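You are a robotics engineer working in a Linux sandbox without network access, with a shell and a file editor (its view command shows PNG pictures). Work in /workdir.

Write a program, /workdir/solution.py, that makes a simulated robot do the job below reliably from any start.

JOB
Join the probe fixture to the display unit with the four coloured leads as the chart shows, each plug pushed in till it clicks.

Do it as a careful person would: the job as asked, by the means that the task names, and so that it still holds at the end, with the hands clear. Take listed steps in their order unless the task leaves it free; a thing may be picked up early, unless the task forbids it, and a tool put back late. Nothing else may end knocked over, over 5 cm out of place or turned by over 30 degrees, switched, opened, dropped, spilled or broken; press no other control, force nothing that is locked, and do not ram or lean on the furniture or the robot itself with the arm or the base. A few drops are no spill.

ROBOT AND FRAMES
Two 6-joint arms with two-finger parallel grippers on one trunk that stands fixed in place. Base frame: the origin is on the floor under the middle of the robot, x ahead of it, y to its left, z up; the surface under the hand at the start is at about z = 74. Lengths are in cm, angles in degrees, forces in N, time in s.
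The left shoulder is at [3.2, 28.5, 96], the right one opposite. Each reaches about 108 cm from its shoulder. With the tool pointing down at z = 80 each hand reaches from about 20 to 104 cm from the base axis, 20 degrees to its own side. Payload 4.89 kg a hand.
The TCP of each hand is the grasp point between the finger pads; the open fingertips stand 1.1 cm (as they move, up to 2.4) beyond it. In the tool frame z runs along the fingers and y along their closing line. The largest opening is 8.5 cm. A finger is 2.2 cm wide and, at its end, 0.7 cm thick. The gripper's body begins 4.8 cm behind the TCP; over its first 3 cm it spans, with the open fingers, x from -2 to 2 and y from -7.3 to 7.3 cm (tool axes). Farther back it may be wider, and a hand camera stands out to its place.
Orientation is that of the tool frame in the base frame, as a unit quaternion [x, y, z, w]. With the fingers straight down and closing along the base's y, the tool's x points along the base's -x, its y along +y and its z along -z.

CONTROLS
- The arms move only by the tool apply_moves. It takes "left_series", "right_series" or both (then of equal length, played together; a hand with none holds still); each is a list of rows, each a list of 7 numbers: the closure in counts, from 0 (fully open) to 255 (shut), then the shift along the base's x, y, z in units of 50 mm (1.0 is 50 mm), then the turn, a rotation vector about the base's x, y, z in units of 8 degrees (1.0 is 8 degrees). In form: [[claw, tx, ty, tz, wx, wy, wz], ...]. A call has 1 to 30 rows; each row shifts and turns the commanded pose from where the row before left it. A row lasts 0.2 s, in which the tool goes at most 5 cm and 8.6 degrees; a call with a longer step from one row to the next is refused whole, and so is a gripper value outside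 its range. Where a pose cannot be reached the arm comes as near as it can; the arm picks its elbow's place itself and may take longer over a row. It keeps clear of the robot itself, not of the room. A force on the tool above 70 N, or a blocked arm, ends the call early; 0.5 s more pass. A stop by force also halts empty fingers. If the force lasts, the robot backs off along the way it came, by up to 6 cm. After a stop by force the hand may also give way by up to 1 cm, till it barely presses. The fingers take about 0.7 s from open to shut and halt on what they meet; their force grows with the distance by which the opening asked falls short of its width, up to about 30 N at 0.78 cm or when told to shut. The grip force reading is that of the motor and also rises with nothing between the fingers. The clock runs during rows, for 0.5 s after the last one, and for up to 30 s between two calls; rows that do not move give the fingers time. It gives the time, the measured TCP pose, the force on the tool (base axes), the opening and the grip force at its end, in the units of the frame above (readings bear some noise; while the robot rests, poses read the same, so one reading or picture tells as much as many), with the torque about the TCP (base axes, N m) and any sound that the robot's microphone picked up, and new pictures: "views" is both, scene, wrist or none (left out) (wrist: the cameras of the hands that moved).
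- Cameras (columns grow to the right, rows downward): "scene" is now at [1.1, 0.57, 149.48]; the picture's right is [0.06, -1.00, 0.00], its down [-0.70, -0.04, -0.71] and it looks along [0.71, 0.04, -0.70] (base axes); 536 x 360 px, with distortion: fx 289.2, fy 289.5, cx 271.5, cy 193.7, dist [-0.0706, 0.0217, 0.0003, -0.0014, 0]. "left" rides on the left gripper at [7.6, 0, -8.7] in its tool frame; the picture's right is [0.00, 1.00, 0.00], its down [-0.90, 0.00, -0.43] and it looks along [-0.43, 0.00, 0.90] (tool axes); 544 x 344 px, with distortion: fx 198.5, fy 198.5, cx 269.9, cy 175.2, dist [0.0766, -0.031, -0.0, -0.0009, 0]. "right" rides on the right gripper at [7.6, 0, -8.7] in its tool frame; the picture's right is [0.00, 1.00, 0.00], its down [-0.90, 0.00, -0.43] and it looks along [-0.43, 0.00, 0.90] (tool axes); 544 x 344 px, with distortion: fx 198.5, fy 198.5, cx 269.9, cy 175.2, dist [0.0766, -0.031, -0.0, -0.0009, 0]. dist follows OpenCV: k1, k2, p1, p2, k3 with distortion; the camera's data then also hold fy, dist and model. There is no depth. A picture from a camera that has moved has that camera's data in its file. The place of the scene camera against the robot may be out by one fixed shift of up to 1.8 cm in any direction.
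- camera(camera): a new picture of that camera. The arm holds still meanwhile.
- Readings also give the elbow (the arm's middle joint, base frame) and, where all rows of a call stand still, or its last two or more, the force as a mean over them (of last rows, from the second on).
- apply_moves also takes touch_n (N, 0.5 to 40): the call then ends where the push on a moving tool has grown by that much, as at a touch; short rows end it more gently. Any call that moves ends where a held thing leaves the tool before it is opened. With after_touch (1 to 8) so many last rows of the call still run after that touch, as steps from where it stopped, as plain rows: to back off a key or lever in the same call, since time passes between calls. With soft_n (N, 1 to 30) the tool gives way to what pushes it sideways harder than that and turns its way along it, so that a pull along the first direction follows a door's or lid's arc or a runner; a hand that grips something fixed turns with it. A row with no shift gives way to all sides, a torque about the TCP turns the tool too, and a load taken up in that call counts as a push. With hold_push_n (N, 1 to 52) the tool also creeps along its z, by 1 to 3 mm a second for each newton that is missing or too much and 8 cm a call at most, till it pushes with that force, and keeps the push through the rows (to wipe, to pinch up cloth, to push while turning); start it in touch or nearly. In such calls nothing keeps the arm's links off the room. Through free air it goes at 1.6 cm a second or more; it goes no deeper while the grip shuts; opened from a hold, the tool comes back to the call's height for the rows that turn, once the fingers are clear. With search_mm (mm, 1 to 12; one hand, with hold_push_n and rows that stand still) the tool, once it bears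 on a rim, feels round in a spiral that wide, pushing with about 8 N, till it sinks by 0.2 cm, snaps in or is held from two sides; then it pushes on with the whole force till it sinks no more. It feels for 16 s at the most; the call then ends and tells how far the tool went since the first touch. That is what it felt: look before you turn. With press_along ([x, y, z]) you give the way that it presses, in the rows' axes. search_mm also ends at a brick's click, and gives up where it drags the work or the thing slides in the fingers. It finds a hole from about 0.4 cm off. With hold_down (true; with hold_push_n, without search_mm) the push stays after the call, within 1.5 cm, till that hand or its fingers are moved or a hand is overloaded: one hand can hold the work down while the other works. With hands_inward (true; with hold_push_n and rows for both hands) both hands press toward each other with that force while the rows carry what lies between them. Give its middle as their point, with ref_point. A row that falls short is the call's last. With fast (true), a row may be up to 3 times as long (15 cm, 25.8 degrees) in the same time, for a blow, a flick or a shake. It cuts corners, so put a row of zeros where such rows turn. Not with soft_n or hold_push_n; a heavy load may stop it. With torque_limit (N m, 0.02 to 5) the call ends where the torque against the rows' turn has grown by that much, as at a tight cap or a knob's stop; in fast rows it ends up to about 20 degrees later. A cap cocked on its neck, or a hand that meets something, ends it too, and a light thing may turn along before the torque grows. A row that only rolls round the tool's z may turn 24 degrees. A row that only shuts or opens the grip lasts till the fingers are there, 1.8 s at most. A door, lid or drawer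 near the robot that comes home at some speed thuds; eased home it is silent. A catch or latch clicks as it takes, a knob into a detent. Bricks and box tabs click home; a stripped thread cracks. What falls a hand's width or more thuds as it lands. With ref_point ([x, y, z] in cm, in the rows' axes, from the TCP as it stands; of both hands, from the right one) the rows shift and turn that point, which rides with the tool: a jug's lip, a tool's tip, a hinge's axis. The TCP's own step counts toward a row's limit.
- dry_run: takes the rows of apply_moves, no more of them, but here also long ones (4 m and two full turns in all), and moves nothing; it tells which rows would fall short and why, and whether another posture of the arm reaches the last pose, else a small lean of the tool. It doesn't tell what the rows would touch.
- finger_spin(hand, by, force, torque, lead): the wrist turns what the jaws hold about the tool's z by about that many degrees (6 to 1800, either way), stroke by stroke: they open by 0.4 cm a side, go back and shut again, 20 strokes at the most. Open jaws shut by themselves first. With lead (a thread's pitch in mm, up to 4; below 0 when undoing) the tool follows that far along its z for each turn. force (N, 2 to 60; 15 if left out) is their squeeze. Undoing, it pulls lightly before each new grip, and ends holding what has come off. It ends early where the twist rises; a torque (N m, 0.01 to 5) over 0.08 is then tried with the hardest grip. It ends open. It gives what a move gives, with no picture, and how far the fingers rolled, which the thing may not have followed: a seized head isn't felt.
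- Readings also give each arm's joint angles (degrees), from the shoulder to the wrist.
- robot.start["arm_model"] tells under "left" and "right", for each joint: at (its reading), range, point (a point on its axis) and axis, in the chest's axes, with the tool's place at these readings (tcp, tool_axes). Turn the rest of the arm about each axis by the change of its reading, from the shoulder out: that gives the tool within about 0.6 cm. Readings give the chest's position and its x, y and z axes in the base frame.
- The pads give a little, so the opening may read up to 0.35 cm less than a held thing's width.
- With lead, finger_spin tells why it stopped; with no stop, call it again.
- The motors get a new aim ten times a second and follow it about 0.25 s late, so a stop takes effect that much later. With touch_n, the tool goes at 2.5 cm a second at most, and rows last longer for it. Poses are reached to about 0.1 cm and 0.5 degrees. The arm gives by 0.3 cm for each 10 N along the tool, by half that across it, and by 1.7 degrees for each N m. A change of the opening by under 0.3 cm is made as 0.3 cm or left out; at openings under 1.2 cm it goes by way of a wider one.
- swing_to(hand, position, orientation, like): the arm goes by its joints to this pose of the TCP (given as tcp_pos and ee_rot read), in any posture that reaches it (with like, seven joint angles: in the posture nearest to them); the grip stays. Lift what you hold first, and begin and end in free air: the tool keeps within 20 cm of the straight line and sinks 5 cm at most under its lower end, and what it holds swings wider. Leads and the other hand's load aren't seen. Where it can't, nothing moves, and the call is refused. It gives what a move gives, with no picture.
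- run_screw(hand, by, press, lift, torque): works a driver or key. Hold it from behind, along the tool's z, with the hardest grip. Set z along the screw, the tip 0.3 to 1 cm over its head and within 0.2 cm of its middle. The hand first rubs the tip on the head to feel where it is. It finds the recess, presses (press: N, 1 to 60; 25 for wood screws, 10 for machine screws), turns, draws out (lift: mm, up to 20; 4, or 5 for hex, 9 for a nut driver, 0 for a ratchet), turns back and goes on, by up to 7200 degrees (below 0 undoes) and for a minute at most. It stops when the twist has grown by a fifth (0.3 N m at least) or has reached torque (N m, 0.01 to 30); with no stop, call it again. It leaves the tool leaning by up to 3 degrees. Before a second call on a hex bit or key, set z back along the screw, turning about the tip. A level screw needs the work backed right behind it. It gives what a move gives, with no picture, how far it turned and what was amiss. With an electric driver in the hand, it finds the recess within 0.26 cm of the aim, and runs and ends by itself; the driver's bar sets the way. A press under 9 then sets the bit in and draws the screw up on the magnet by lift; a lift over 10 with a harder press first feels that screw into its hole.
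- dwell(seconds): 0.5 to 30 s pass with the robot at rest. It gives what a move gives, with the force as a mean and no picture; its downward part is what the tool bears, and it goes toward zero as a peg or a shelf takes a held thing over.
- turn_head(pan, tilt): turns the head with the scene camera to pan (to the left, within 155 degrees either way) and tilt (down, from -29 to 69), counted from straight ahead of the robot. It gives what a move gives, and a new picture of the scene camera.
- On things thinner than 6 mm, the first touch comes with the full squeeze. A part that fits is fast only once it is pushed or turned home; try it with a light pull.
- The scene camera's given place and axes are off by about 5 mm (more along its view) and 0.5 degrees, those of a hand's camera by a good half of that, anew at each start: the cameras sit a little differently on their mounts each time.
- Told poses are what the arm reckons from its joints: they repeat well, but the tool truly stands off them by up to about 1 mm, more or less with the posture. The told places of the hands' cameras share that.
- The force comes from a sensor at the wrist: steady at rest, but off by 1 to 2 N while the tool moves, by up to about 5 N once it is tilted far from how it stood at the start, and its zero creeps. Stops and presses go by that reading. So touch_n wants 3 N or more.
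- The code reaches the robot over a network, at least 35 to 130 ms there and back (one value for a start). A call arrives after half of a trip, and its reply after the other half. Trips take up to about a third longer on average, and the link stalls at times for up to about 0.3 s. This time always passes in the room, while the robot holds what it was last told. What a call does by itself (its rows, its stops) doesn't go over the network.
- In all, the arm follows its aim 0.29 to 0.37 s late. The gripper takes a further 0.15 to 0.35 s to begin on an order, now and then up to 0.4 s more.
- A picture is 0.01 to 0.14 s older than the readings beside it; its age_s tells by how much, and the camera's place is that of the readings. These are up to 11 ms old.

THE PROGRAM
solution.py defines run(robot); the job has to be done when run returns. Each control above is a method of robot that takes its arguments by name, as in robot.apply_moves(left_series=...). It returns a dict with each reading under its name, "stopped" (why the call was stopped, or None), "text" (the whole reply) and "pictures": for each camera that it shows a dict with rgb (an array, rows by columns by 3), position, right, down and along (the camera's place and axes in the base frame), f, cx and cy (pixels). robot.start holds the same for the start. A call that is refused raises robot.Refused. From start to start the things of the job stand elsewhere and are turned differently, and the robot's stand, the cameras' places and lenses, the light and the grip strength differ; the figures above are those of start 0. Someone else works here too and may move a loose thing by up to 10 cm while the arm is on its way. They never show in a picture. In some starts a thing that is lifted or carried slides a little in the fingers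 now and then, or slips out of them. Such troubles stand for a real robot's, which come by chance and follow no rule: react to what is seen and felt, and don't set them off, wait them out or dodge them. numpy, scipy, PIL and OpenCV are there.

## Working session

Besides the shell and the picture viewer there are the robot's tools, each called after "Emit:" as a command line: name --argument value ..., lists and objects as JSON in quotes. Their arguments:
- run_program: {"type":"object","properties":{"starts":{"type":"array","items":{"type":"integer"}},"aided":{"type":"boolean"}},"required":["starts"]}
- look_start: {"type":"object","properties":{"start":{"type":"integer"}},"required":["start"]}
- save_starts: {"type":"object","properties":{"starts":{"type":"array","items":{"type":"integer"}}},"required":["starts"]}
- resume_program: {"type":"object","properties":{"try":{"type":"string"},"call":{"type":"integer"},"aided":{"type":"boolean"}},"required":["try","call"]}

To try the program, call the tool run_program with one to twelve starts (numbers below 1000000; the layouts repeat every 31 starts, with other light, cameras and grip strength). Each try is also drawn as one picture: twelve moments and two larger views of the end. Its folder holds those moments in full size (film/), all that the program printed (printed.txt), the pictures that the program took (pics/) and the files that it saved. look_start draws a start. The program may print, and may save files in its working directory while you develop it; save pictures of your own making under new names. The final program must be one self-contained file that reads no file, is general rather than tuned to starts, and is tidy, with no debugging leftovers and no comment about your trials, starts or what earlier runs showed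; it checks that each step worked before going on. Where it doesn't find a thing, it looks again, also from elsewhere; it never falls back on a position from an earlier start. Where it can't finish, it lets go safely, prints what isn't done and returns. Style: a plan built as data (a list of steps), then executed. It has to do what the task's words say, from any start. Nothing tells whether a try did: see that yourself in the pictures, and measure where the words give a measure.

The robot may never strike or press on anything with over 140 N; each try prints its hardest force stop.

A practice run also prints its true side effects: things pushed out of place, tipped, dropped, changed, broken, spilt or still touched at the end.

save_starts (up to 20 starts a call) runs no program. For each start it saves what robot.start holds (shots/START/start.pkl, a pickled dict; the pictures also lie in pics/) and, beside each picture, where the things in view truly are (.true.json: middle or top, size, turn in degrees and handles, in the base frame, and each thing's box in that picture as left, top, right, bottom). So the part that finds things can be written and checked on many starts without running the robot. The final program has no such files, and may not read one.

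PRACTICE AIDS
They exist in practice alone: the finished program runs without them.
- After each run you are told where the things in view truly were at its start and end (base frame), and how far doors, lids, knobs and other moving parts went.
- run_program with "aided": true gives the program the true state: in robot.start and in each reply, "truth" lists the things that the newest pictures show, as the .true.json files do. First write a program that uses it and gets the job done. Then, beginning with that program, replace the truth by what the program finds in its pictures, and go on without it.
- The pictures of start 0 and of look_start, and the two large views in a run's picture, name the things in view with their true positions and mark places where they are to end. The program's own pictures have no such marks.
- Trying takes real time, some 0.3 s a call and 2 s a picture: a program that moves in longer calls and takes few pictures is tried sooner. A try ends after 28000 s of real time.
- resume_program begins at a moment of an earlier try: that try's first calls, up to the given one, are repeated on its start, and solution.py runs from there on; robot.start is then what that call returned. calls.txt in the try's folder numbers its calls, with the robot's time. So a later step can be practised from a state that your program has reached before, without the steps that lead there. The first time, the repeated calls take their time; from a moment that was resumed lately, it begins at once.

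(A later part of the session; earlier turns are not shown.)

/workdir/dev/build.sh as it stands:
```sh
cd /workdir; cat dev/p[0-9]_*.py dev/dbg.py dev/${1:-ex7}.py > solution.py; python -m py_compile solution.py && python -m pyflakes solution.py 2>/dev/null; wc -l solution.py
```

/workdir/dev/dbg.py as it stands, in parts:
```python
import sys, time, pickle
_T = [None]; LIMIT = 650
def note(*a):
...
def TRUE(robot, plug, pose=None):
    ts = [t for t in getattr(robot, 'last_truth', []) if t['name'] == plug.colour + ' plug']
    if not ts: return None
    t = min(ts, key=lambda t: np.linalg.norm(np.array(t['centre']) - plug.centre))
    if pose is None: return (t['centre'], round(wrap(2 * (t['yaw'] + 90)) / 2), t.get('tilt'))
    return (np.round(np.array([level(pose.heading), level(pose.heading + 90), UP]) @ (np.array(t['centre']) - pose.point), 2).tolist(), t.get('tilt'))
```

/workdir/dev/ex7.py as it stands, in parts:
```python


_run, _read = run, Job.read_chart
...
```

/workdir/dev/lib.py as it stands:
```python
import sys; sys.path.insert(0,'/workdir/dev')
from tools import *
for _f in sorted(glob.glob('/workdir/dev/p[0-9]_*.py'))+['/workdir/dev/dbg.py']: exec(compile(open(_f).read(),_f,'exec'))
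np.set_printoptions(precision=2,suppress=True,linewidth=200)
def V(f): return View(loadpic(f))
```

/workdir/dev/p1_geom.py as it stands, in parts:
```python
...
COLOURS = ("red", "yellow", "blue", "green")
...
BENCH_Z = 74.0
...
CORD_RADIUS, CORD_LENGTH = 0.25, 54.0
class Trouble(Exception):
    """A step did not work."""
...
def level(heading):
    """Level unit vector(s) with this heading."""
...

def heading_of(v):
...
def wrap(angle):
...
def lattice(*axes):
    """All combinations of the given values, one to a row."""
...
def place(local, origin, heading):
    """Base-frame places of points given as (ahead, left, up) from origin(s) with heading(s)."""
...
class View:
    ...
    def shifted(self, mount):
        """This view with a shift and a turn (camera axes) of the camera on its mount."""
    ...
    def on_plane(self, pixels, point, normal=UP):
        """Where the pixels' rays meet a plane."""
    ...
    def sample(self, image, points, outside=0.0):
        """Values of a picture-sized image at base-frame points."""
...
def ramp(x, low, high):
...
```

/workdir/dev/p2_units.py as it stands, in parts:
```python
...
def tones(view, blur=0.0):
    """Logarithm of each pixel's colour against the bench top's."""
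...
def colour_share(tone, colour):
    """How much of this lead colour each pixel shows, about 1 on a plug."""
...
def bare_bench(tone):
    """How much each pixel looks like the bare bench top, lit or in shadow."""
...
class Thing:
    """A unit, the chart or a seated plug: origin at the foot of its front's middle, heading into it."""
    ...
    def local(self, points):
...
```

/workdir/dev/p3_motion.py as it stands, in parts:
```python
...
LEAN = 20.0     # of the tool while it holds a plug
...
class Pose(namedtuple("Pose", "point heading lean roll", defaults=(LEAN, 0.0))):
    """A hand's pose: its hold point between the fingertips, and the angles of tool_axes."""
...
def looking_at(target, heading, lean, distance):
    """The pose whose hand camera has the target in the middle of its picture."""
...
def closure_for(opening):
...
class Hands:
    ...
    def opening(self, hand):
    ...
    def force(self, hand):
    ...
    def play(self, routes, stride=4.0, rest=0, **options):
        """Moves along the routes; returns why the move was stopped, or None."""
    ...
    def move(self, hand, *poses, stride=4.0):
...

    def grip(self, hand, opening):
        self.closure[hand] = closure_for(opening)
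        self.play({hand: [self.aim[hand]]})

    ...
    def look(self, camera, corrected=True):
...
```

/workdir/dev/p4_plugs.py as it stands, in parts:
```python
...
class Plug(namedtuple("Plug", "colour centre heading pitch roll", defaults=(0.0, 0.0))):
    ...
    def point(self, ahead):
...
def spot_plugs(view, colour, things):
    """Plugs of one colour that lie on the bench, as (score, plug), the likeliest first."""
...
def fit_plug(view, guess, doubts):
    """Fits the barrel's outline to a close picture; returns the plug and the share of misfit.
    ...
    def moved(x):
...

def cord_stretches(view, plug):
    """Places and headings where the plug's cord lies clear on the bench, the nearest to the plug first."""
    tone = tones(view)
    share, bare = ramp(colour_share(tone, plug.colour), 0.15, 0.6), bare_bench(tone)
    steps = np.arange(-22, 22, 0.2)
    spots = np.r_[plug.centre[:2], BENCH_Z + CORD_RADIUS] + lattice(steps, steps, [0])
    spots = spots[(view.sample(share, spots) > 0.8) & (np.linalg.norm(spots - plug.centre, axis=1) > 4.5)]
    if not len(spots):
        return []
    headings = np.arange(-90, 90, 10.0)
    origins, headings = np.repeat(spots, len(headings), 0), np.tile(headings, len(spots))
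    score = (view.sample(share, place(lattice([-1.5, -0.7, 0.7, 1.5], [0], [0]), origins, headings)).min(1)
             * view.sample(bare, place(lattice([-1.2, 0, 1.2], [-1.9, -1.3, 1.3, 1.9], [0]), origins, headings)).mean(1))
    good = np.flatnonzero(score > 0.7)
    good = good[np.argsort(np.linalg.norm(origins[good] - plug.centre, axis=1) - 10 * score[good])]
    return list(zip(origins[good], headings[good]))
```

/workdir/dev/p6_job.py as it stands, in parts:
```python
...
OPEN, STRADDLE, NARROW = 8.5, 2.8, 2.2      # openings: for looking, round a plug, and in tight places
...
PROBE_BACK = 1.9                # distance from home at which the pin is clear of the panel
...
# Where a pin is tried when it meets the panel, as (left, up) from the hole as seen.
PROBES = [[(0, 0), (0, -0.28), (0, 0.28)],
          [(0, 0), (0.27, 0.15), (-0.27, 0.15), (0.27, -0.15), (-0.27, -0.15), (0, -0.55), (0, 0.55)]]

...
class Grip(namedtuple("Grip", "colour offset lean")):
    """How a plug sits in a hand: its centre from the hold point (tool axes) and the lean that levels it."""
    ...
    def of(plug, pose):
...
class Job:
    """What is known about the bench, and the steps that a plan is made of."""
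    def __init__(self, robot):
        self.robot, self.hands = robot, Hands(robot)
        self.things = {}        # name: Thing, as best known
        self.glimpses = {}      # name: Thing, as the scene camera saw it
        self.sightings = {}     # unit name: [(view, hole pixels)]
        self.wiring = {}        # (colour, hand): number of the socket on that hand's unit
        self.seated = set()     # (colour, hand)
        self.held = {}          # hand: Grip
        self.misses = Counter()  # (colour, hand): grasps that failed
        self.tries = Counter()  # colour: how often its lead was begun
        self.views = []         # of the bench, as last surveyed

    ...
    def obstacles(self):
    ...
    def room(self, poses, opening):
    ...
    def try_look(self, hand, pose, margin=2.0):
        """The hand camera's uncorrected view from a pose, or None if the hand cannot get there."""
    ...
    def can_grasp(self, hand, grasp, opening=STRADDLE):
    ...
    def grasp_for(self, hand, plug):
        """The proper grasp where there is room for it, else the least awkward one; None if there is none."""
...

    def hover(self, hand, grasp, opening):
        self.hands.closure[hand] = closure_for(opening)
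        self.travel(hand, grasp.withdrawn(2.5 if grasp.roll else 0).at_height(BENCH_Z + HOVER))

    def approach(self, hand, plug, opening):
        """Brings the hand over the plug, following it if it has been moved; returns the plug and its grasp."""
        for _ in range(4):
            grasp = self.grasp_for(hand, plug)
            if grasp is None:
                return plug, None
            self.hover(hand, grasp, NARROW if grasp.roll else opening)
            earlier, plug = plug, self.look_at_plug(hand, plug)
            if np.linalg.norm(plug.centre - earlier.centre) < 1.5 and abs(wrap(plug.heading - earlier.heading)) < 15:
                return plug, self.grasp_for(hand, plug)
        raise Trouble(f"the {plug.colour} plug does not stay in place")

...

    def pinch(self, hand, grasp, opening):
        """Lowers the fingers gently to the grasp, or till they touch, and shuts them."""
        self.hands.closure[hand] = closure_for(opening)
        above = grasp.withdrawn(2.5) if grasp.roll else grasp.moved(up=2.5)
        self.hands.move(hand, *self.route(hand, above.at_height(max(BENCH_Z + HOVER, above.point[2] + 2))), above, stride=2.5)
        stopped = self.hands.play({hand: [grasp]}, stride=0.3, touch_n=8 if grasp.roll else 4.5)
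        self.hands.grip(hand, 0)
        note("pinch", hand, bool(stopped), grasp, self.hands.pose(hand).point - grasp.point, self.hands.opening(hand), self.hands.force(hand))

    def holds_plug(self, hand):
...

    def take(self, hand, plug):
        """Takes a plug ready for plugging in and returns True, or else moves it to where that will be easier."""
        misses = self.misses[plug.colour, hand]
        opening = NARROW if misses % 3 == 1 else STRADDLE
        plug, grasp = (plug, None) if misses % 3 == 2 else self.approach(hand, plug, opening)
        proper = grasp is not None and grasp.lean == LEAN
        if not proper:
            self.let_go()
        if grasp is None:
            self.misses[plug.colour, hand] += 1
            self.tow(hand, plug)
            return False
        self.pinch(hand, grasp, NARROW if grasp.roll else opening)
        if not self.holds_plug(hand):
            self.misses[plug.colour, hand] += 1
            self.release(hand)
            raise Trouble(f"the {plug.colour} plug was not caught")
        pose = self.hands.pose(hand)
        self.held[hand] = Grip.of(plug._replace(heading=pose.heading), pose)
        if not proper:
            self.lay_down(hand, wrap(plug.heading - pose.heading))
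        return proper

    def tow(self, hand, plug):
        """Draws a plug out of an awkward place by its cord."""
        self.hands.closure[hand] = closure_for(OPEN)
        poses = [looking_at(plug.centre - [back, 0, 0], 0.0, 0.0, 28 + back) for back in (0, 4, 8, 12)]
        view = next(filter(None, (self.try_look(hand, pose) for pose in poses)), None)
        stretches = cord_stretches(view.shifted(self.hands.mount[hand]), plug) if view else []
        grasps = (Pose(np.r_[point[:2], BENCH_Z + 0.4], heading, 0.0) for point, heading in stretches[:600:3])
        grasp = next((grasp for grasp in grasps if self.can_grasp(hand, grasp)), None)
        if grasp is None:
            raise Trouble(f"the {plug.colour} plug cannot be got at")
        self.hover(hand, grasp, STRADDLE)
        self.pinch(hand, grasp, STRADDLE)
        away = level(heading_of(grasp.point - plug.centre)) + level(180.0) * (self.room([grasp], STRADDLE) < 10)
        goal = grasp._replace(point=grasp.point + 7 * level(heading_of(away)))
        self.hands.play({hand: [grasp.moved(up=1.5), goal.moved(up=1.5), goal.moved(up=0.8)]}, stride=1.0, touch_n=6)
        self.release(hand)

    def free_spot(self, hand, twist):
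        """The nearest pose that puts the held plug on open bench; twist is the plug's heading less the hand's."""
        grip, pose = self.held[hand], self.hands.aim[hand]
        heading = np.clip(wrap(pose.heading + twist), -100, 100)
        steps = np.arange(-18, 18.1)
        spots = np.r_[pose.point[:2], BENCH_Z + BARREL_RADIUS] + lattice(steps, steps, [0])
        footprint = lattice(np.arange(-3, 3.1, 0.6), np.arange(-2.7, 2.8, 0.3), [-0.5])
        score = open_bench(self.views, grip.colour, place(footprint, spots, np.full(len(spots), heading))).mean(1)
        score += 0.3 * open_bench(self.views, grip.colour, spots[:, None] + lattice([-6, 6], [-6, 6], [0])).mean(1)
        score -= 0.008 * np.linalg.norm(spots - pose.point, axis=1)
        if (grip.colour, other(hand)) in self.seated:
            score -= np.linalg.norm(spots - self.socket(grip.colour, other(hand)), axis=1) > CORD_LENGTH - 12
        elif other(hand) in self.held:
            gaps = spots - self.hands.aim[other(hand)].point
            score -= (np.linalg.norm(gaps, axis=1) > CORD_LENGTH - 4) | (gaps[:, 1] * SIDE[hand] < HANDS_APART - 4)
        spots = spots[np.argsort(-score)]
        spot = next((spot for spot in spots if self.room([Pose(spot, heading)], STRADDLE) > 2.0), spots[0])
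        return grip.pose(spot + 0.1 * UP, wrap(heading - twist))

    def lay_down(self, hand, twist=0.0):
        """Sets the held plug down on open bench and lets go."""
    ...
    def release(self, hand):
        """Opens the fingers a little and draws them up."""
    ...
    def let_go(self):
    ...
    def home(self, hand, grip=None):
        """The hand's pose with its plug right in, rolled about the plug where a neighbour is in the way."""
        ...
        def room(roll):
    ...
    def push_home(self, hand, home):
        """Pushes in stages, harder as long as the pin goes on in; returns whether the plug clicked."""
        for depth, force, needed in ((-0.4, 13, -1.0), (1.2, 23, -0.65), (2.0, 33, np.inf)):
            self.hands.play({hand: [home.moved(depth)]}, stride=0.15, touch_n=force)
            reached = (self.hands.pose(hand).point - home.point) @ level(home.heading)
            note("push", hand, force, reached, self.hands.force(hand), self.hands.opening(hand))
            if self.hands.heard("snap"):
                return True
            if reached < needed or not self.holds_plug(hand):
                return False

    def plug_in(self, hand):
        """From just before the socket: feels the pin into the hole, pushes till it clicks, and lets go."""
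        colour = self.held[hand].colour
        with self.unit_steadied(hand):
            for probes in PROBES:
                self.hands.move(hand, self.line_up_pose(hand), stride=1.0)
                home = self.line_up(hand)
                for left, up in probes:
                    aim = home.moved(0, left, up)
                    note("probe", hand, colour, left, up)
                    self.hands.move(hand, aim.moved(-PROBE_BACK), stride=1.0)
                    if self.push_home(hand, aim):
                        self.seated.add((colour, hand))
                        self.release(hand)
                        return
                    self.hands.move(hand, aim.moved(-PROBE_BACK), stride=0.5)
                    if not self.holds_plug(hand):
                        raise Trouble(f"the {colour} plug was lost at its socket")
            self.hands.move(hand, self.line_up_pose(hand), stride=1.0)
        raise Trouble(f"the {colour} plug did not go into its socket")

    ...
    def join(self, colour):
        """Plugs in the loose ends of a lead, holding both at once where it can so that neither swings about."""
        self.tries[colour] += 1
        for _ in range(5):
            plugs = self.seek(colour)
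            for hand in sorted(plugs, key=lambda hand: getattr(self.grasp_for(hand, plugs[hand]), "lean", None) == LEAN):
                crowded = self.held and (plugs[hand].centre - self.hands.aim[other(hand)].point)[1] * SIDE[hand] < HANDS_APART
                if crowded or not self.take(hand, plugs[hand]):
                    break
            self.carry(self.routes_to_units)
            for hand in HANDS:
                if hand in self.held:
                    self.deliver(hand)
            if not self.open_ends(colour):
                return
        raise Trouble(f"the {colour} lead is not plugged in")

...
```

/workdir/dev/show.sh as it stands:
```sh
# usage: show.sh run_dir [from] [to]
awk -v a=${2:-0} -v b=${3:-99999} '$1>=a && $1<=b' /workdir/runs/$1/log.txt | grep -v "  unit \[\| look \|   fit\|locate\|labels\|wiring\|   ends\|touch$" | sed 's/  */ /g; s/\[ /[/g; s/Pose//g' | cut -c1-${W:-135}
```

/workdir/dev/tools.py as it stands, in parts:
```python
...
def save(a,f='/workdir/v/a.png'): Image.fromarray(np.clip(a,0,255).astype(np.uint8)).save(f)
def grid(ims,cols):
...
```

View /workdir/v/a.png

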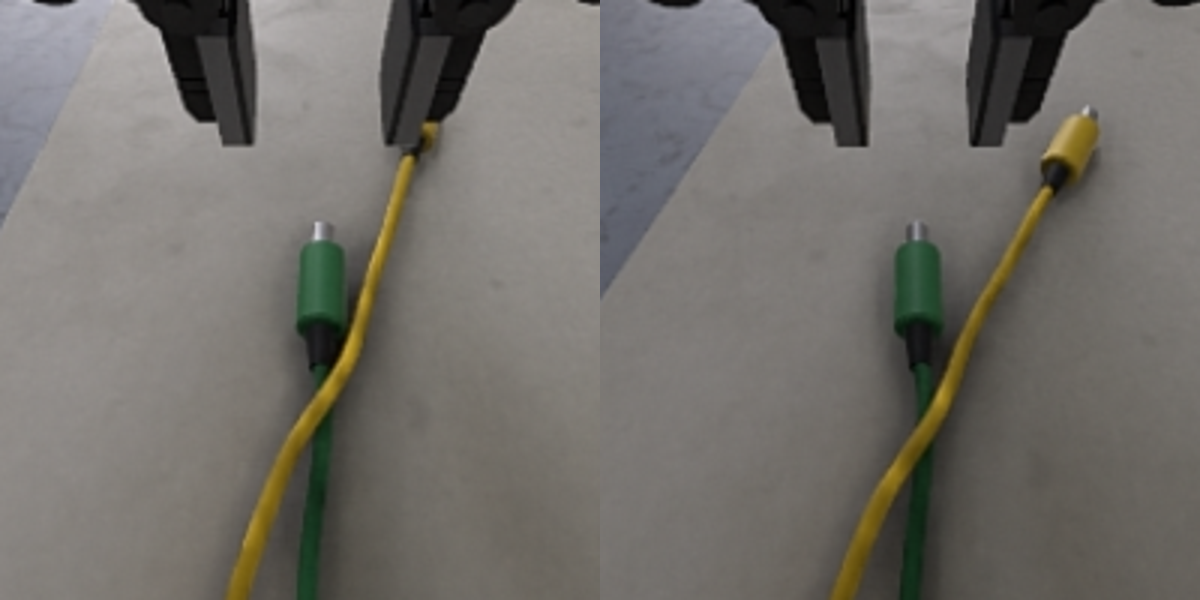

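```bash
cd /workdir/dev && python - <<'EOF'
p=open('p4_plugs.py').read()
a=p.index('def cord_stretches')
p=p[:a]+'''def cords_beside(view, plug):
    """Other leads that lie where the fingers would come down round the plug: {colour: place}."""
    across = np.arange(0.9, 2.25, 0.15)
    spots = place(lattice(np.arange(-1.7, 1.3, 0.15), np.r_[-across, across], [-0.3]), plug.centre, plug.heading)
    covered = {colour: view.sample(colour_share(tones(view), colour), spots) > 0.5 for colour in COLOURS if colour != plug.colour}
    note("   beside", {colour: int(cover.sum()) for colour, cover in covered.items() if cover.any()})
    return {colour: spots[cover].mean(0) for colour, cover in covered.items() if cover.sum() > 6}


def cord_stretches(view, colour, near, reach):
    """Places and headings where a cord lies clear on the bench within reach of a point, the nearest first."""
    tone = tones(view)
    share, bare = ramp(colour_share(tone, colour), 0.15, 0.6), bare_bench(tone)
    steps = np.arange(-reach, reach, 0.2)
    spots = np.r_[near[:2], BENCH_Z + CORD_RADIUS] + lattice(steps, steps, [0])
    spots = spots[(view.sample(share, spots) > 0.8) & (np.linalg.norm(spots - near, axis=1) > 3.5)]
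    if not len(spots):
        return []
    headings = np.arange(-90, 90, 10.0)
    origins, headings = np.repeat(spots, len(headings), 0), np.tile(headings, len(spots))
    score = (view.sample(share, place(lattice([-1.5, -0.7, 0.7, 1.5], [0], [0]), origins, headings)).min(1)
             * view.sample(bare, place(lattice([-1.2, 0, 1.2], [-2.0, -1.4, -0.8, 0.8, 1.4, 2.0], [0]), origins, headings)).mean(1) ** 2)
    good = np.flatnonzero(score > 0.6)
    good = good[np.argsort(np.linalg.norm(origins[good] - near, axis=1) - 10 * score[good])]
    return list(zip(origins[good], headings[good]))
'''
open('p4_plugs.py','w').write(p)

p=open('p6_job.py').read()
a=p.index('    def approach(self'); b=p.index('    def pinch(self')
p=p[:a]+'''    def approach(self, hand, plug):
        """Brings the hand over the plug, following it if it has been moved; returns it and the cords beside it."""
        for _ in range(4):
            grasp = self.grasp_for(hand, plug)
            if grasp is None:
                return plug, {}
            self.hover(hand, grasp)
            view = self.hands.look(hand)
            earlier, plug = plug, self.plug_in_view(view, plug)
            if np.linalg.norm(plug.centre - earlier.centre) < 1.5 and abs(wrap(plug.heading - earlier.heading)) < 15:
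                return plug, cords_beside(view, plug)
        raise Trouble(f"the {plug.colour} plug does not stay in place")

    def plug_in_view(self, view, plug):
        found = [(score - 0.03 * np.linalg.norm(seen.centre - plug.centre), seen)
                 for score, seen in spot_plugs(view, plug.colour, self.obstacles())]
        score, seen = max(found, key=lambda item: item[0], default=(0, None))
        if score < 0.7:
            raise Trouble(f"the {plug.colour} plug is not where it was seen")
        fitted, misfit = fit_plug(view, seen, (0.5, 0.5, 0.03, 8, 1))
        note("hover", score, seen.centre, seen.heading, "fit", fitted.centre, fitted.heading, misfit, "true", TRUE(self.robot, fitted))
        return (fitted if misfit < 0.3 else seen)._replace(pitch=0.0)

'''+p[b:]
p=p.replace('''    def hover(self, hand, grasp, opening):
        self.hands.closure[hand] = closure_for(opening)
''','''    def hover(self, hand, grasp):
        self.hands.closure[hand] = closure_for(NARROW if grasp.roll else STRADDLE)
''')
a=p.index('    def take(self'); b=p.index('    def free_spot(self')
p=p[:a]+'''    def take(self, hand, plug):
        """Takes a plug ready for plugging in and returns True, or else does what will make that easier."""
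        end = plug.colour, hand
        plug, cords = self.approach(hand, plug)
        grasp = None if self.misses[end] % 3 == 2 else self.grasp_for(hand, plug)
        if cords and self.clearings[end] % 3 < 2:
            self.clearings[end] += 1
            colour, spot = cords.popitem()
            self.draw_cord(hand, colour, plug, heading_of(spot - plug.point(-0.6)))
            return False
        if grasp is None:
            self.misses[end] += 1
            if not self.draw_cord(hand, plug.colour, plug):
                raise Trouble(f"the {plug.colour} plug cannot be got at")
            return False
        if grasp.lean != LEAN:
            self.let_go()
        self.clearings[end] = 0
        self.pinch(hand, grasp, NARROW if grasp.roll or cords or self.misses[end] % 3 else STRADDLE)
        if not self.holds_plug(hand):
            self.misses[end] += 1
            self.release(hand)
            raise Trouble(f"the {plug.colour} plug was not caught")
        pose = self.hands.pose(hand)
        self.held[hand] = Grip.of(plug._replace(heading=pose.heading), pose)
        if grasp.lean != LEAN:
            self.lay_down(hand, wrap(plug.heading - pose.heading))
        return grasp.lean == LEAN

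    def draw_cord(self, hand, colour, plug, heading=None):
        """Takes a cord near a plug and draws it some way: with this heading, or else so that it tows the plug clear.

        Returns whether there was a place to take it.
        """
        self.let_go()
        poses = [looking_at(plug.centre - [back, 0, 0], 0.0, 0.0, 26 + back) for back in (0, 4, 8, 12)]
        view = next(filter(None, (self.try_look(hand, pose) for pose in poses)), None)
        stretches = view and cord_stretches(view.shifted(self.hands.mount[hand]), colour, plug.centre, 22 if heading is None else 12)
        grasps = (Pose(np.r_[point[:2], BENCH_Z + 0.3], along, 0.0) for point, along in (stretches or [])[:600:3])
        grasp = next((grasp for grasp in grasps if self.can_grasp(hand, grasp)), None)
        if grasp is None:
            return False
        if heading is None:
            heading = heading_of(level(heading_of(grasp.point - plug.centre)) + level(180.0) * (self.room([grasp], STRADDLE) < 10))
        goals = [grasp._replace(point=grasp.point + length * level(heading + turn)) for length in (6, 3) for turn in (0, 40, -40)]
        goal = max(goals, key=lambda goal: min(1.0, self.room([goal], STRADDLE)))
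        self.hover(hand, grasp)
        self.pinch(hand, grasp, STRADDLE)
        note("draw", colour, grasp, goal)
        self.hands.play({hand: [grasp.moved(up=2), goal.moved(up=2), goal.moved(up=0.6)]}, stride=1.0, touch_n=6)
        self.release(hand)
        return True

'''+p[b:]
p=p.replace('''        self.tries = Counter() ''','''        self.clearings = Counter()  # (colour, hand): how often another cord was drawn away from the plug
        self.tries = Counter() ''')
p=p.replace("for _ in range(5):\n            plugs = self.seek","for _ in range(7):\n            plugs = self.seek")
open('p6_job.py','w').write(p)
EOF
cat > t11.py <<'EOF'
from lib import *
import re
for run in ('013_start32','013_start13','012_start0','011_start3','011_start14'):
    st=pickle.load(open(f'../runs/{run}/state.pkl','rb')); things=[Thing(n,*v) for n,v in st['things'].items()]
    for f in sorted(glob.glob(f'../runs/{run}/pics/*_left.json')+glob.glob(f'../runs/{run}/pics/*_right.json')):
        if 'true' in f: continue
        j=json.load(open(f)); hand='left' if 'left' in f else 'right'
        if not 88<j['position'][2]<93.5: continue
        v=V(f).shifted(st['mount'][hand]); c=v.on_plane(np.array([[270.,150.]]),np.array([0,0,74.75]))[0]
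        best=None
        for col in COLOURS:
            for sc,pl in spot_plugs(v,col,things):
                if sc>1.2 and np.linalg.norm(pl.centre-c)<3: best=pl
        if best is not None:
            note=lambda *a:None
            r=cords_beside(v,best)
            print(run,f[-14:-5],best.colour,r, end=' | ' if not r else '\n')
            if r:
                col=list(r)[0]; print([(p[:2].round(1),h) for p,h in cord_stretches(v,col,best.centre,12)[:3]], heading_of(r[col]-best.point(-0.6)))
EOF
python t11.py | grep -v beside | cut -c1-900
```

```text
013_start32 /061_left green {'yellow': array([68.85, 37.41, 74.45])}
[(array([70. , 40.7]), np.float64(70.0)), (array([70. , 40.9]), np.float64(70.0)), (array([69.8, 40.7]), np.float64(70.0))] 6.118842286037012
013_start32 /093_left green {'yellow': array([68.02, 37.67, 74.45])}
[(array([69. , 40.9]), np.float64(70.0)), (array([69.2, 41.1]), np.float64(70.0)), (array([69.2, 41.3]), np.float64(70.0))] -0.2654473791414225
013_start13 /121_left red {'blue': array([65.81, 28.45, 74.45])}
[(array([66.2, 32.6]), np.float64(80.0)), (array([66.2, 32.4]), np.float64(80.0)), (array([66.2, 32.8]), np.float64(80.0))] 15.05297601039295
013_start13 241_right yellow {'green': array([56.32, -8.95, 74.45])}
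[(array([ 57. , -10.8]), np.float64(-60.0)), (array([ 57.4, -11.2]), np.float64(-50.0)), (array([ 58. , -11.8]), np.float64(-50.0))] -18.27534370261402
012_start0 /120_left red {'blue': array([77.34, 18.09, 74.45])}
[(array([76.9, 14.7]), np.float64(-90.0)), (array([76.9, 14.5]), np.float64(-90.0))] 147.56505117707786
011_start3 068_right yellow {'green': array([63.69, -4.64, 74.45])}
[(array([64.4, -8.5]), np.float64(-70.0)), (array([64.6, -8.9]), np.float64(-70.0)), (array([64.6, -9.1]), np.float64(-70.0))] -171.71349779249817
011_start3 123_right red {'blue': array([ 75.07, -11.64,  74.45])}
[(array([74.7, -8.5]), np.float64(-90.0)), (array([74.7, -8.3]), np.float64(-90.0)), (array([74.7, -8.1]), np.float64(-90.0))] -170.47999754350892
011_start3 /173_left blue {'red': array([72.15, 34.06, 74.45])}
[(array([72.6, 30.3]), np.float64(-90.0)), (array([72.6, 39.3]), np.float64(-90.0)), (array([72.6, 30.1]), np.float64(-90.0))] 172.93820807792198
011_start14 068_right green {'yellow': array([65.86, -3.33, 74.45])}
[(array([65.6, -9.2]), np.float64(80.0)), (array([65.6, -9. ]), np.float64(80.0)), (array([65.8, -7.4]), np.float64(-90.0))] -174.0424199059067
011_start14 /116_left blue {'red': array([79.44, 45.83, 74.45])}
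[(array([77.4, 40.9]), np.float64(80.0)), (array([77.4, 40.7]), np.float64(80.0)), (array([77.4, 40.5]), np.float64(80.0))] 153.51685009456165
011_start14 226_right yellow {} | 
```

```bash
cd /workdir/dev && cat > t12.py <<'EOF'
from lib import *
note=lambda *a:None
cases=[('013_start32','061_left','green'),('013_start32','093_left','green'),('013_start13','121_left','red'),('013_start13','241_right','yellow'),('012_start0','120_left','red'),('011_start3','068_right','yellow'),('011_start3','123_right','red'),('011_start3','173_left','blue'),('011_start14','068_right','green'),('011_start14','116_left','blue')]
ims=[]
for run,f,col in cases:
    st=pickle.load(open(f'../runs/{run}/state.pkl','rb')); things=[Thing(n,*v) for n,v in st['things'].items()]
    hand=f[4:]; v=V(f'../runs/{run}/pics/{f}').shifted(st['mount'][hand]); c=v.on_plane(np.array([[270.,150.]]),np.array([0,0,74.75]))[0]
    pl=min([p for s,p in spot_plugs(v,col,things) if s>1.2],key=lambda p:np.linalg.norm(p.centre-c)); pl,_=fit_plug(v,pl,(0.5,0.5,0.03,8,1))
    s=np.arange(-100,100)*0.04
    P=place(lattice(-s,-s,[-0.4]),pl.centre,pl.heading).reshape(200,200,3)
    im=np.ascontiguousarray(v.sample(v.rgb,P)).astype(np.uint8)
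    for sg in (1,-1): cv2.rectangle(im,(int(100+sg*1.4/.04),int(100-.7/.04)),(int(100+sg*2.15/.04),int(100+1.5/.04)),(255,0,255))
    ims.append(im)
save(grid(ims,5))
EOF
python t12.py >/dev/null
```

```text
(no output)
```

View /workdir/v/a.png

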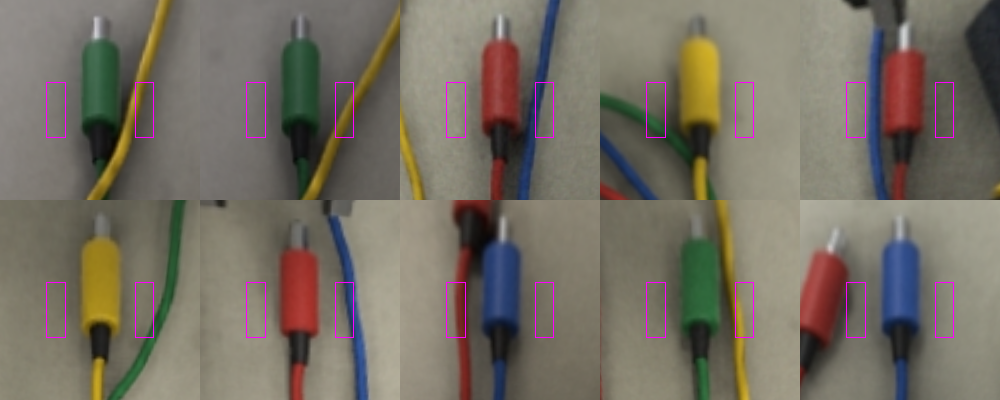

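```bash
cd /workdir/dev && python - <<'EOF'
p=open('p4_plugs.py').read()
p=p.replace('''    across = np.arange(0.9, 2.25, 0.15)
    spots = place(lattice(np.arange(-1.7, 1.3, 0.15)''','''    across = np.arange(0.9, 1.55, 0.1)
    spots = place(lattice(np.arange(-1.7, 1.1, 0.15)''')
p=p.replace("Other leads that lie where the fingers would come down round the plug","Other leads that the fingers would catch along with the plug")
p=p.replace("cover.sum() > 6","cover.sum() > 8")
open('p4_plugs.py','w').write(p)
EOF
cat >> ex7.py <<'EOF'
_init=Job.__init__
def _i(job,robot):
    _init(job,robot); job.misses['blue','right']=2
Job.__init__=_i
EOF
sed -i 's/LIMIT = 650/LIMIT = 750/' dbg.py; sh build.sh
```

```text
1475 solution.py
```

Emit:
run_program --starts '[63,9]' --aided true

```text
start 63: the program ran to its end; ended at 605 s after 382 calls; force stops 0; side effects: none; picture: runs/014_start63/film.png
truly, at the start (base frame, cm): red lead middle [77.6, 7.0, 74.3]; red plug middle [80.8, 36.3, 74.7], turned -6.0 degrees; red plug middle [74.5, -22.4, 74.7], turned -6.0 degrees; yellow lead middle [65.1, 17.7, 74.6]; yellow plug middle [71.6, 46.3, 74.7], turned 164.0 degrees; yellow plug middle [59.9, -11.4, 74.7], turned -15.0 degrees; blue lead middle [81.2, 20.9, 74.3]; blue plug middle [83.8, 50.3, 74.7], turned 175.0 degrees; blue plug middle [79.2, -8.6, 74.7], turned -4.0 degrees; green lead middle [67.3, 8.1, 74.3]; green plug middle [67.4, 37.3, 74.7], turned -2.0 degrees; green plug middle [65.5, -21.2, 74.7], turned 179.0 degrees
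truly, at the end (base frame, cm): red lead middle [74.9, 10.4, 75.7]; red plug middle [88.7, 28.1, 78.0], turned -42.0 degrees; red plug middle [85.6, 4.8, 78.0], turned -136.0 degrees; yellow lead middle [74.2, 12.0, 75.8]; yellow plug middle [90.7, 24.0, 78.0], turned 114.0 degrees; yellow plug middle [85.6, 9.4, 78.0], turned 93.0 degrees; blue lead middle [75.0, 8.5, 75.8]; blue plug middle [92.8, 19.9, 78.0], turned 112.0 degrees; blue plug middle [85.6, -4.4, 78.0], turned 92.0 degrees; green lead middle [75.7, 6.7, 75.8]; green plug middle [94.8, 15.7, 78.0], turned -63.0 degrees; green plug middle [85.6, 0.2, 78.0], turned -91.0 degrees; display unit middle [93.6, 2.5, 83.2], turned -90.0 degrees; wiring chart middle [95.8, -31.5, 87.3], turned -100.0 degrees
All four leads are plugged in as the chart shows.

start 9: the program ran to its end; ended at 562 s after 338 calls; force stops 0; side effects: none; picture: runs/014_start9/film.png
truly, at the start (base frame, cm): red lead middle [66.1, -4.1, 74.4]; red plug middle [76.2, 22.9, 74.7], turned -36.0 degrees; red plug middle [61.4, -33.1, 74.7], turned 173.0 degrees; yellow lead middle [58.8, 6.9, 74.3]; yellow plug middle [59.0, 36.5, 74.7], turned 0.0 degrees; yellow plug middle [58.7, -22.6, 74.7], turned 0.0 degrees; blue lead middle [78.2, 8.9, 74.3]; blue plug middle [79.5, 38.4, 74.7], turned 178.0 degrees; blue plug middle [77.6, -20.7, 74.7], turned -2.0 degrees; green lead middle [69.3, 12.8, 74.3]; green plug middle [68.6, 42.3, 74.7], turned 2.0 degrees; green plug middle [70.0, -16.8, 74.7], turned 2.0 degrees
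truly, at the end (base frame, cm): red lead middle [68.5, 2.5, 75.8]; red plug middle [77.9, 20.9, 78.0], turned 103.0 degrees; red plug middle [85.5, -5.2, 78.0], turned 92.0 degrees; yellow lead middle [67.4, 5.6, 75.7]; yellow plug middle [79.0, 16.4, 78.0], turned 59.0 degrees; yellow plug middle [85.5, -0.6, 77.9], turned -94.0 degrees; blue lead middle [68.7, -1.8, 75.5]; blue plug middle [80.1, 12.0, 77.9], turned 101.0 degrees; blue plug middle [85.5, -14.4, 78.0], turned 108.0 degrees; green lead middle [68.5, -3.4, 75.8]; green plug middle [81.3, 7.5, 78.0], turned 102.0 degrees; green plug middle [85.5, -9.8, 78.0], turned 92.0 degrees
All four leads are plugged in as the chart shows.
```

```bash
cd /workdir; for r in 014_start63 014_start9; do echo == $r; W=150 sh dev/show.sh $r | grep "pinch\|draw\|beside {'\|lay down\|TROUBLE\|LOST\|stopped\|probe.*0.2\|check\|MOVED\|pop\|thud" | cut -c1-135; done
```

```text
== 014_start63
 44.8 #55 beside {'yellow': 74}
 56.3 #64 pinch left True ([69.73 39.79 74.3 ] h70.0 l0.0 r0.0) [0.02 -0. 0.9 ] 0.00 [0.9 -0.4 0.2]
 56.3 #64 draw yellow ([69.73 39.79 74.3 ] h70.0 l0.0 r0.0) ([75.73 39.84 74.3 ] h70.0 l0.0 r0.0)
 70.1 #75 beside {'yellow': 50}
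 81.9 #84 pinch left False ([69.73 40.06 74.3 ] h70.0 l0.0 r0.0) [0.04 -0.04 0.02] 0.36 [0.2 -0.4 -0.6]
 81.9 #84 draw yellow ([69.73 40.06 74.3 ] h70.0 l0.0 r0.0) ([75.56 38.66 74.3 ] h70.0 l0.0 r0.0)
101.3 #99 pinch left False ([67.13 37.05 74.75] h96.2 l20.0 r0.0) [-0.01 -0.01 0.06] 1.40 [0.5 -0.2 0.5]
110.0 #106 pinch right False ([65.45 -20.66 74.75] h-90.7 l20.0 r0.0) [0. -0.01 -0.04] 1.40 [-0.1 -0.6 0.9]
197.1 #148 pinch left False ([83.74 49.73 74.75] h85.5 l20.0 r0.0) [0.02 -0. -0.05] 1.40 [0.6 -0.6 0.7]
215.8 #161 pinch right False ([79.56 -4.27 74.3 ] h-90.0 l0.0 r0.0) [0.15 -0.08 0.02] 0.32 [-0.6 0.1 0.7]
215.8 #161 draw blue ([79.56 -4.27 74.3 ] h-90.0 l0.0 r0.0) ([75.52 0.17 74.3 ] h-90.0 l0.0 r0.0)
235.6 #176 pinch left False ([84.44 52.55 74.75] h88.0 l20.0 r0.0) [-0.07 0.02 -0.04] 1.40 [0.7 0.2 1.4]
238.9 #179 beside {'red': 29, 'green': 8}
253.4 #190 pinch right False ([75.78 -7.92 74.3 ] h70.0 l0.0 r0.0) [0.11 -0.1 -0.01] 0.68 [-0.2 0. 0.7]
253.4 #190 draw red ([75.78 -7.92 74.3 ] h70.0 l0.0 r0.0) ([80.6 -11.49 74.3 ] h70.0 l0.0 r0.0)
267.9 #201 beside {'red': 33}
280.3 #210 pinch right True ([78.09 -10.29 74.3 ] h70.0 l0.0 r0.0) [0.13 -0.12 0.01] 0.36 [0.1 0.1 1.7]
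280.3 #210 draw red ([78.09 -10.29 74.3 ] h70.0 l0.0 r0.0) ([72.38 -8.43 74.3 ] h70.0 l0.0 r0.0)
299.9 #225 pinch right False ([81.12 -7.86 74.59] h91.2 l10.0 r0.0) [-0.04 0.07 -0.07] 1.40 [0.1 0.2 1.1]
299.9 #225 lay down right ([78.08 -6.77 74.63] h91.2 l9.7 r0.0)
321.9 #241 pinch left False ([84.2 50.48 74.75] h84.6 l20.0 r0.0) [-0.06 0.09 0.02] 1.40 [1.1 0.4 1.6]
330.6 #248 pinch right False ([78.02 -6.52 74.75] h-87.8 l20.0 r0.0) [-0.05 0.08 -0.11] 1.40 [0.5 -0.4 2. ]
421.9 #289 pinch left False ([80.56 35.26 74.75] h82.1 l20.0 r0.0) [-0.04 0.07 -0.03] 1.48 [1.1 0.3 1.1]
430.6 #296 pinch right False ([72.59 -21.84 74.75] h-87.6 l20.0 r0.0) [0.08 0.01 -0.07] 1.52 [-0.1 -0.9 2.1]
512.2 #339 pinch left False ([77.49 44.44 74.75] h81.3 l20.0 r0.0) [0.08 0.02 -0.01] 1.40 [1.2 0.1 1.9]
521.8 #346 pinch right False ([60.22 -10.42 74.75] h-112.7 l20.0 r0.0) [0. -0.02 -0. ] 1.40 [-0.2 -0.3 0.2]
595.6 #377 check left [] {'red': 0.03, 'yellow': -0.01, 'blue': -0.01, 'green': -0.01}
600.8 #380 check right [] {'yellow': 0.02, 'red': -0.02, 'green': -0.0, 'blue': 0.01}
== 014_start9
 52.6 #58 pinch left False ([73.77 19.45 74.3 ] h60.0 l0.0 r0.0) [-0.05 -0. -0.05] 0.28 [0.5 -0.2 1.3]
 52.6 #58 draw red ([73.77 19.45 74.3 ] h60.0 l0.0 r0.0) ([68.48 16.62 74.3 ] h60.0 l0.0 r0.0)
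 65.7 #69 beside {'green': 26}
 77.4 #78 pinch left False ([69.28 23.2 74.3 ] h-80.0 l0.0 r0.0) [-0.06 0.08 -0.04] 0.36 [0.3 0.8 0.6]
 77.4 #78 draw green ([69.28 23.2 74.3 ] h-80.0 l0.0 r0.0) ([63.38 24.3 74.3 ] h-80.0 l0.0 r0.0)
 96.7 #93 pinch left False ([66.42 21.28 74.75] h53.0 l20.0 r0.0) [-0.09 0.13 -0.12] 1.40 [0.7 0.5 1.4]
106.2 #100 pinch right False ([61.8 -34.37 74.75] h-97.8 l20.0 r0.0) [0. 0.02 -0.05] 1.40 [-0.7 1.4 1. ]
188.0 #141 pinch left False ([68.19 42.07 74.75] h67.7 l20.0 r0.0) [0.01 -0.06 0.02] 1.40 [1.2 -0.4 1.4]
197.3 #148 pinch right False ([70.15 -14.58 74.75] h-87.6 l20.0 r0.0) [0.14 0.05 -0.04] 1.40 [0.3 0.4 0.8]
285.9 #188 pinch left False ([79.45 38.22 74.6 ] h-91.9 l10.0 r0.0) [-0.02 0.01 -0.01] 1.40 [0.3 0.4 0.7]
285.9 #188 lay down left ([79.43 40.21 74.69] h-91.9 l10.1 r0.0)
308.3 #204 pinch left False ([79.28 39.93 74.75] h87.2 l20.0 r0.0) [0.01 0.01 -0.06] 1.40 [1.4 0.7 1.2]
327.3 #217 pinch right False ([77.96 -14.11 74.3 ] h-90.0 l0.0 r0.0) [0.2 0.06 0.01] 0.28 [0.5 -0.6 -0.2]
327.3 #217 draw blue ([77.96 -14.11 74.3 ] h-90.0 l0.0 r0.0) ([73.91 -9.68 74.3 ] h-90.0 l0.0 r0.0)
348.7 #233 pinch left False ([79.56 41.24 74.75] h87.5 l20.0 r0.0) [-0.03 0.02 -0.01] 1.48 [0.4 0.9 0.8]
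357.8 #240 pinch right False ([74.43 -15.87 74.75] h-79.6 l20.0 r0.0) [0.18 -0.03 0.01] 1.48 [0.2 1.3 0.6]
449.9 #283 pinch left False ([58.96 35.99 74.75] h90.3 l20.0 r0.0) [0.04 -0. 0.03] 1.48 [0.9 1.3 1.6]
460.0 #290 pinch right False ([58.57 -22.28 74.75] h-88.8 l20.0 r0.0) [-0.1 -0.08 -0.01] 1.48 [0.4 1.4 1.1]
520.2 #314 probe right yellow 0 -0.28
524.6 #317 probe right yellow 0 0.28
551.7 #333 check left [] {'red': 0.01, 'yellow': -0.01, 'blue': 0.04, 'green': -0.04}
557.8 #336 check right [] {'yellow': 0.01, 'red': -0.01, 'green': -0.0, 'blue': 0.0}
```

```bash
cd /workdir && grep "#31[0-9] \|#32[01] " runs/014_start9/log.txt | cut -c1-160; cat > dev/t13.py <<'EOF'
import re,glob,numpy as np
rows=[]
for f in sorted(glob.glob('/workdir/runs/01[2-9]*/log.txt')+glob.glob('/workdir/runs/0[2-9]*/log.txt')):
    L=open(f).read().split('\n')
    for i,l in enumerate(L):
        m=re.search(r'grip (\w+) \[(.*?)\] (\S+) true \(\[(.*?)\], (\d+)\)',l)
        if m:
            e=np.array(m[2].split(),float); t=np.array(m[4].split(','),float); pitch=float(m[3])
            h=re.search(r'hole \[(.*?)\]',L[i+1]); h=np.array(h[1].split(),float) if h else np.full(3,np.nan)
            n=0
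            for k in L[i+1:i+40]:
                if ' grip ' in k or 'snap' in k: break
                n+=' probe ' in k
            rows.append((f.split('/')[-2],m[1],n,e-t,pitch,int(m[5])-90,h))
for r in rows:
    if r[2]>1: print(r[0],r[1],r[2],r[3].round(2),r[4],r[5],r[6])
E=np.array([r[3] for r in rows]); print(len(rows),E.mean(0).round(2),E.std(0).round(2)); H=np.array([r[6] for r in rows]); print(np.nanmean(H,0).round(2),np.nanstd(H,0).round(2),np.isnan(H[:,0]).sum())
print(np.mean([r[4]-r[5] for r in rows]),np.std([r[4]-r[5] for r in rows]))
EOF
python dev/t13.py
```

```text
515.3 #311    ends yellow [-0.03 -0.07 -0.02 -0.91] 0.33
515.3 #311 grip right [ 0.29  0.03 -0.02] -1.10 true ([0.28, 0.03, -0.03], 90)
515.3 #311 hole [0.   0.01 0.03]
515.3 #311 probe right yellow 0 0
519.1 #313    | touch
519.1 #313 push right 13 -1.25 [-1.4 -0.1  0.6] 1.40
520.2 #314 probe right yellow 0 -0.28
523.5 #316    | touch
523.5 #316 push right 13 -1.26 [-1.7  0.   1.3] 1.40
524.6 #317 probe right yellow 0 0.28
527.9 #319    | touch
527.9 #319 push right 13 -1.23 [-1.3 -0.5  0.1] 1.40
013_start13 right 2 [ 0.11  0.08 -0.05] 0.83 1 [-0.    0.03  0.01]
014_start9 right 3 [0.01 0.   0.01] -1.1 0 [0.   0.01 0.03]
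47 [-0.14  0.05  0.01] [0.12 0.06 0.04]
[ 0.   -0.01  0.03] [0.   0.03 0.05] 1
-0.6227659574468085 0.49936428577235514
```

```bash
cd /workdir && grep "#30[0-9] \|#32[1-9] " runs/014_start9/log.txt | cut -c1-160; grep "TRUE" runs/014_start9/log.txt runs/013_start13/log.txt | cut -c1-140; grep -h "push .* 13" runs/01[234]*/log.txt | awk '{print $6}' | sort -n | tr '\n' ' '
```

```text
499.9 #305    ends red [-0.08 -0.01 -0.   -0.51] 0.03
499.9 #305    ends green [-0.11  0.1  -0.   -1.08] 0.39
499.9 #305    ends blue [-0.06  0.19 -0.   -1.09] 0.16
499.9 #305 unit right holes [-0. nan nan nan] plugs [  nan -0.08 -0.11 -0.06] side [ 0.02 -0.01  0.1   0.19]
513.4 #309 steady Pose([94.99 -2.52 93.4 ] h-65.1 l46.1 r0.8) [ 1.3 -1.9 22.6]
530.3 #322    ends yellow [-0.2  -0.02 -0.09 -0.83] 0.68
530.3 #322 grip right [ 0.09  0.01 -0.1 ] -0.65 true ([0.3, -0.03, -0.2], 91)
530.3 #322 hole [0.   0.02 0.03]
530.3 #322 probe right yellow 0 0
534.3 #324 push right 13 -0.68 [-8.4  0.7  1.1] 1.40
537.2 #325    | heard: snap
537.2 #325 push right 23 0.32 [-27.   -2.2   4. ] 1.40
541.4 #328 steady end Pose([95.   -2.52 93.4 ] h-65.1 l46.1 r0.8) [ 1.3 -2.1 22.3]
runs/014_start9/log.txt: 37.3 #43 TRUE fixture [81.   14.58 74.  ] 14.00 err [-0.13  0.   -0.04] 0.44
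runs/014_start9/log.txt: 37.3 #43 TRUE display [87.  -7.5 74. ] 0.00 err [-0.02 -0.06  0.04] 0.08
runs/014_start9/log.txt: 37.3 #43 TRUE chart [ 87.02 -41.32  74.  ] -18.00 err [ 0.94 -0.12  0.  ] 0.00
runs/013_start13/log.txt: 42.2 #43 TRUE fixture [82.01 18.71 74.  ] 34.00 err [-0.05 -0.02 -0.02] 0.19
runs/013_start13/log.txt: 42.2 #43 TRUE display [77.  -2.5 74. ] 0.00 err [0.04 0.05 0.12] 0.14
runs/013_start13/log.txt: 42.2 #43 TRUE chart [ 80.5  -32.82  74.  ] -27.00 err [ 0.93 -0.01  0.  ] 1.60
-1.26 -1.25 -1.23 -1.18 -0.76 -0.75 -0.75 -0.75 -0.74 -0.70 -0.70 -0.70 -0.70 -0.70 -0.69 -0.68 -0.68 -0.68 -0.67 -0.67 -0.67 -0.66 -0.66 -0.66 -0.65 -0.65 -0.64 -0.63 -0.62 -0.62 -0.61 -0.61 -0.61 -0.61 -0.61 -0.61 -0.60 -0.60 -0.59 -0.59 -0.58 -0.58 -0.57 -0.56 -0.56 -0.56 -0.54 -0.53 -0.52 -0.48 
```

```bash
cd /workdir/dev && python - <<'EOF'
p=open('p3_motion.py').read()
p=p.replace('''    def grip(self, hand, opening):''','''    def trim(self, hand):
        """Takes out the little by which the hand stands off its aim."""
        goal, self.aim[hand] = self.aim[hand], self.pose(hand)
        note("trim before", Thing("", goal.point, goal.heading).local(self.pose(hand).point), np.subtract(self.pose(hand)[1:], goal[1:]))
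        self.play({hand: [goal]})
        note("trim after ", Thing("", goal.point, goal.heading).local(self.pose(hand).point), np.subtract(self.pose(hand)[1:], goal[1:]))

    def grip(self, hand, opening):''')
open('p3_motion.py','w').write(p)
p=open('p6_job.py').read()
p=p.replace('''                    self.hands.move(hand, aim.moved(-PROBE_BACK), stride=1.0)
''','''                    self.hands.move(hand, aim.moved(-PROBE_BACK), stride=1.0)
                    self.hands.trim(hand)
''')
p=p.replace('''note("push", hand, force, reached, self.hands.force(hand), self.hands.opening(hand))''','''note("push", hand, force, reached, self.hands.force(hand), self.hands.opening(hand), Thing("", home.point, home.heading).local(self.hands.pose(hand).point)[1:])''')
p=p.replace("colour, plug.centre, 22 if heading is None else 12)","colour, plug, 22 if heading is None else 12)")
p=p.replace('''PROBES = [[(0, 0), (0, -0.28), (0, 0.28)],
          [(0, 0), (0.27, 0.15), (-0.27, 0.15), (0.27, -0.15), (-0.27, -0.15), (0, -0.55), (0, 0.55)]]''','''PROBES = [[(0, 0), (0, -0.22), (0, 0.22)],
          [(0, 0), (0.22, -0.1), (-0.22, -0.1), (0.22, 0.15), (-0.22, 0.15)],
          [(0, 0), (0, -0.45), (0, 0.45), (0.45, 0), (-0.45, 0)]]''')
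open('p6_job.py','w').write(p)
p=open('p4_plugs.py').read()
p=p.replace('''def cord_stretches(view, colour, near, reach):
    """Places and headings where a cord lies clear on the bench within reach of a point, the nearest first."""''','''def cord_stretches(view, colour, plug, reach):
    """Places and headings where a cord lies clear on the bench within reach of a plug, the nearest first."""''')
p=p.replace('''    spots = np.r_[near[:2], BENCH_Z + CORD_RADIUS] + lattice(steps, steps, [0])
    spots = spots[(view.sample(share, spots) > 0.8) & (np.linalg.norm(spots - near, axis=1) > 3.5)]
''','''    spots = np.r_[plug.centre[:2], BENCH_Z + CORD_RADIUS] + lattice(steps, steps, [0])
    spots = spots[view.sample(share, spots) > 0.8]
    spots = spots[np.linalg.norm(spots[:, None] - plug.point(np.array([-1.6, 0, 2.5])), axis=2).min(1) > 3.1]
''')
p=p.replace("np.linalg.norm(origins[good] - near, axis=1)","np.linalg.norm(origins[good] - plug.centre, axis=1)")
open('p4_plugs.py','w').write(p)
p=open('ex7.py').read()
p=p[:p.index('_init=Job.__init__')]
open('ex7.py','w').write(p)
EOF
sh build.sh
```

```text
1481 solution.py
```

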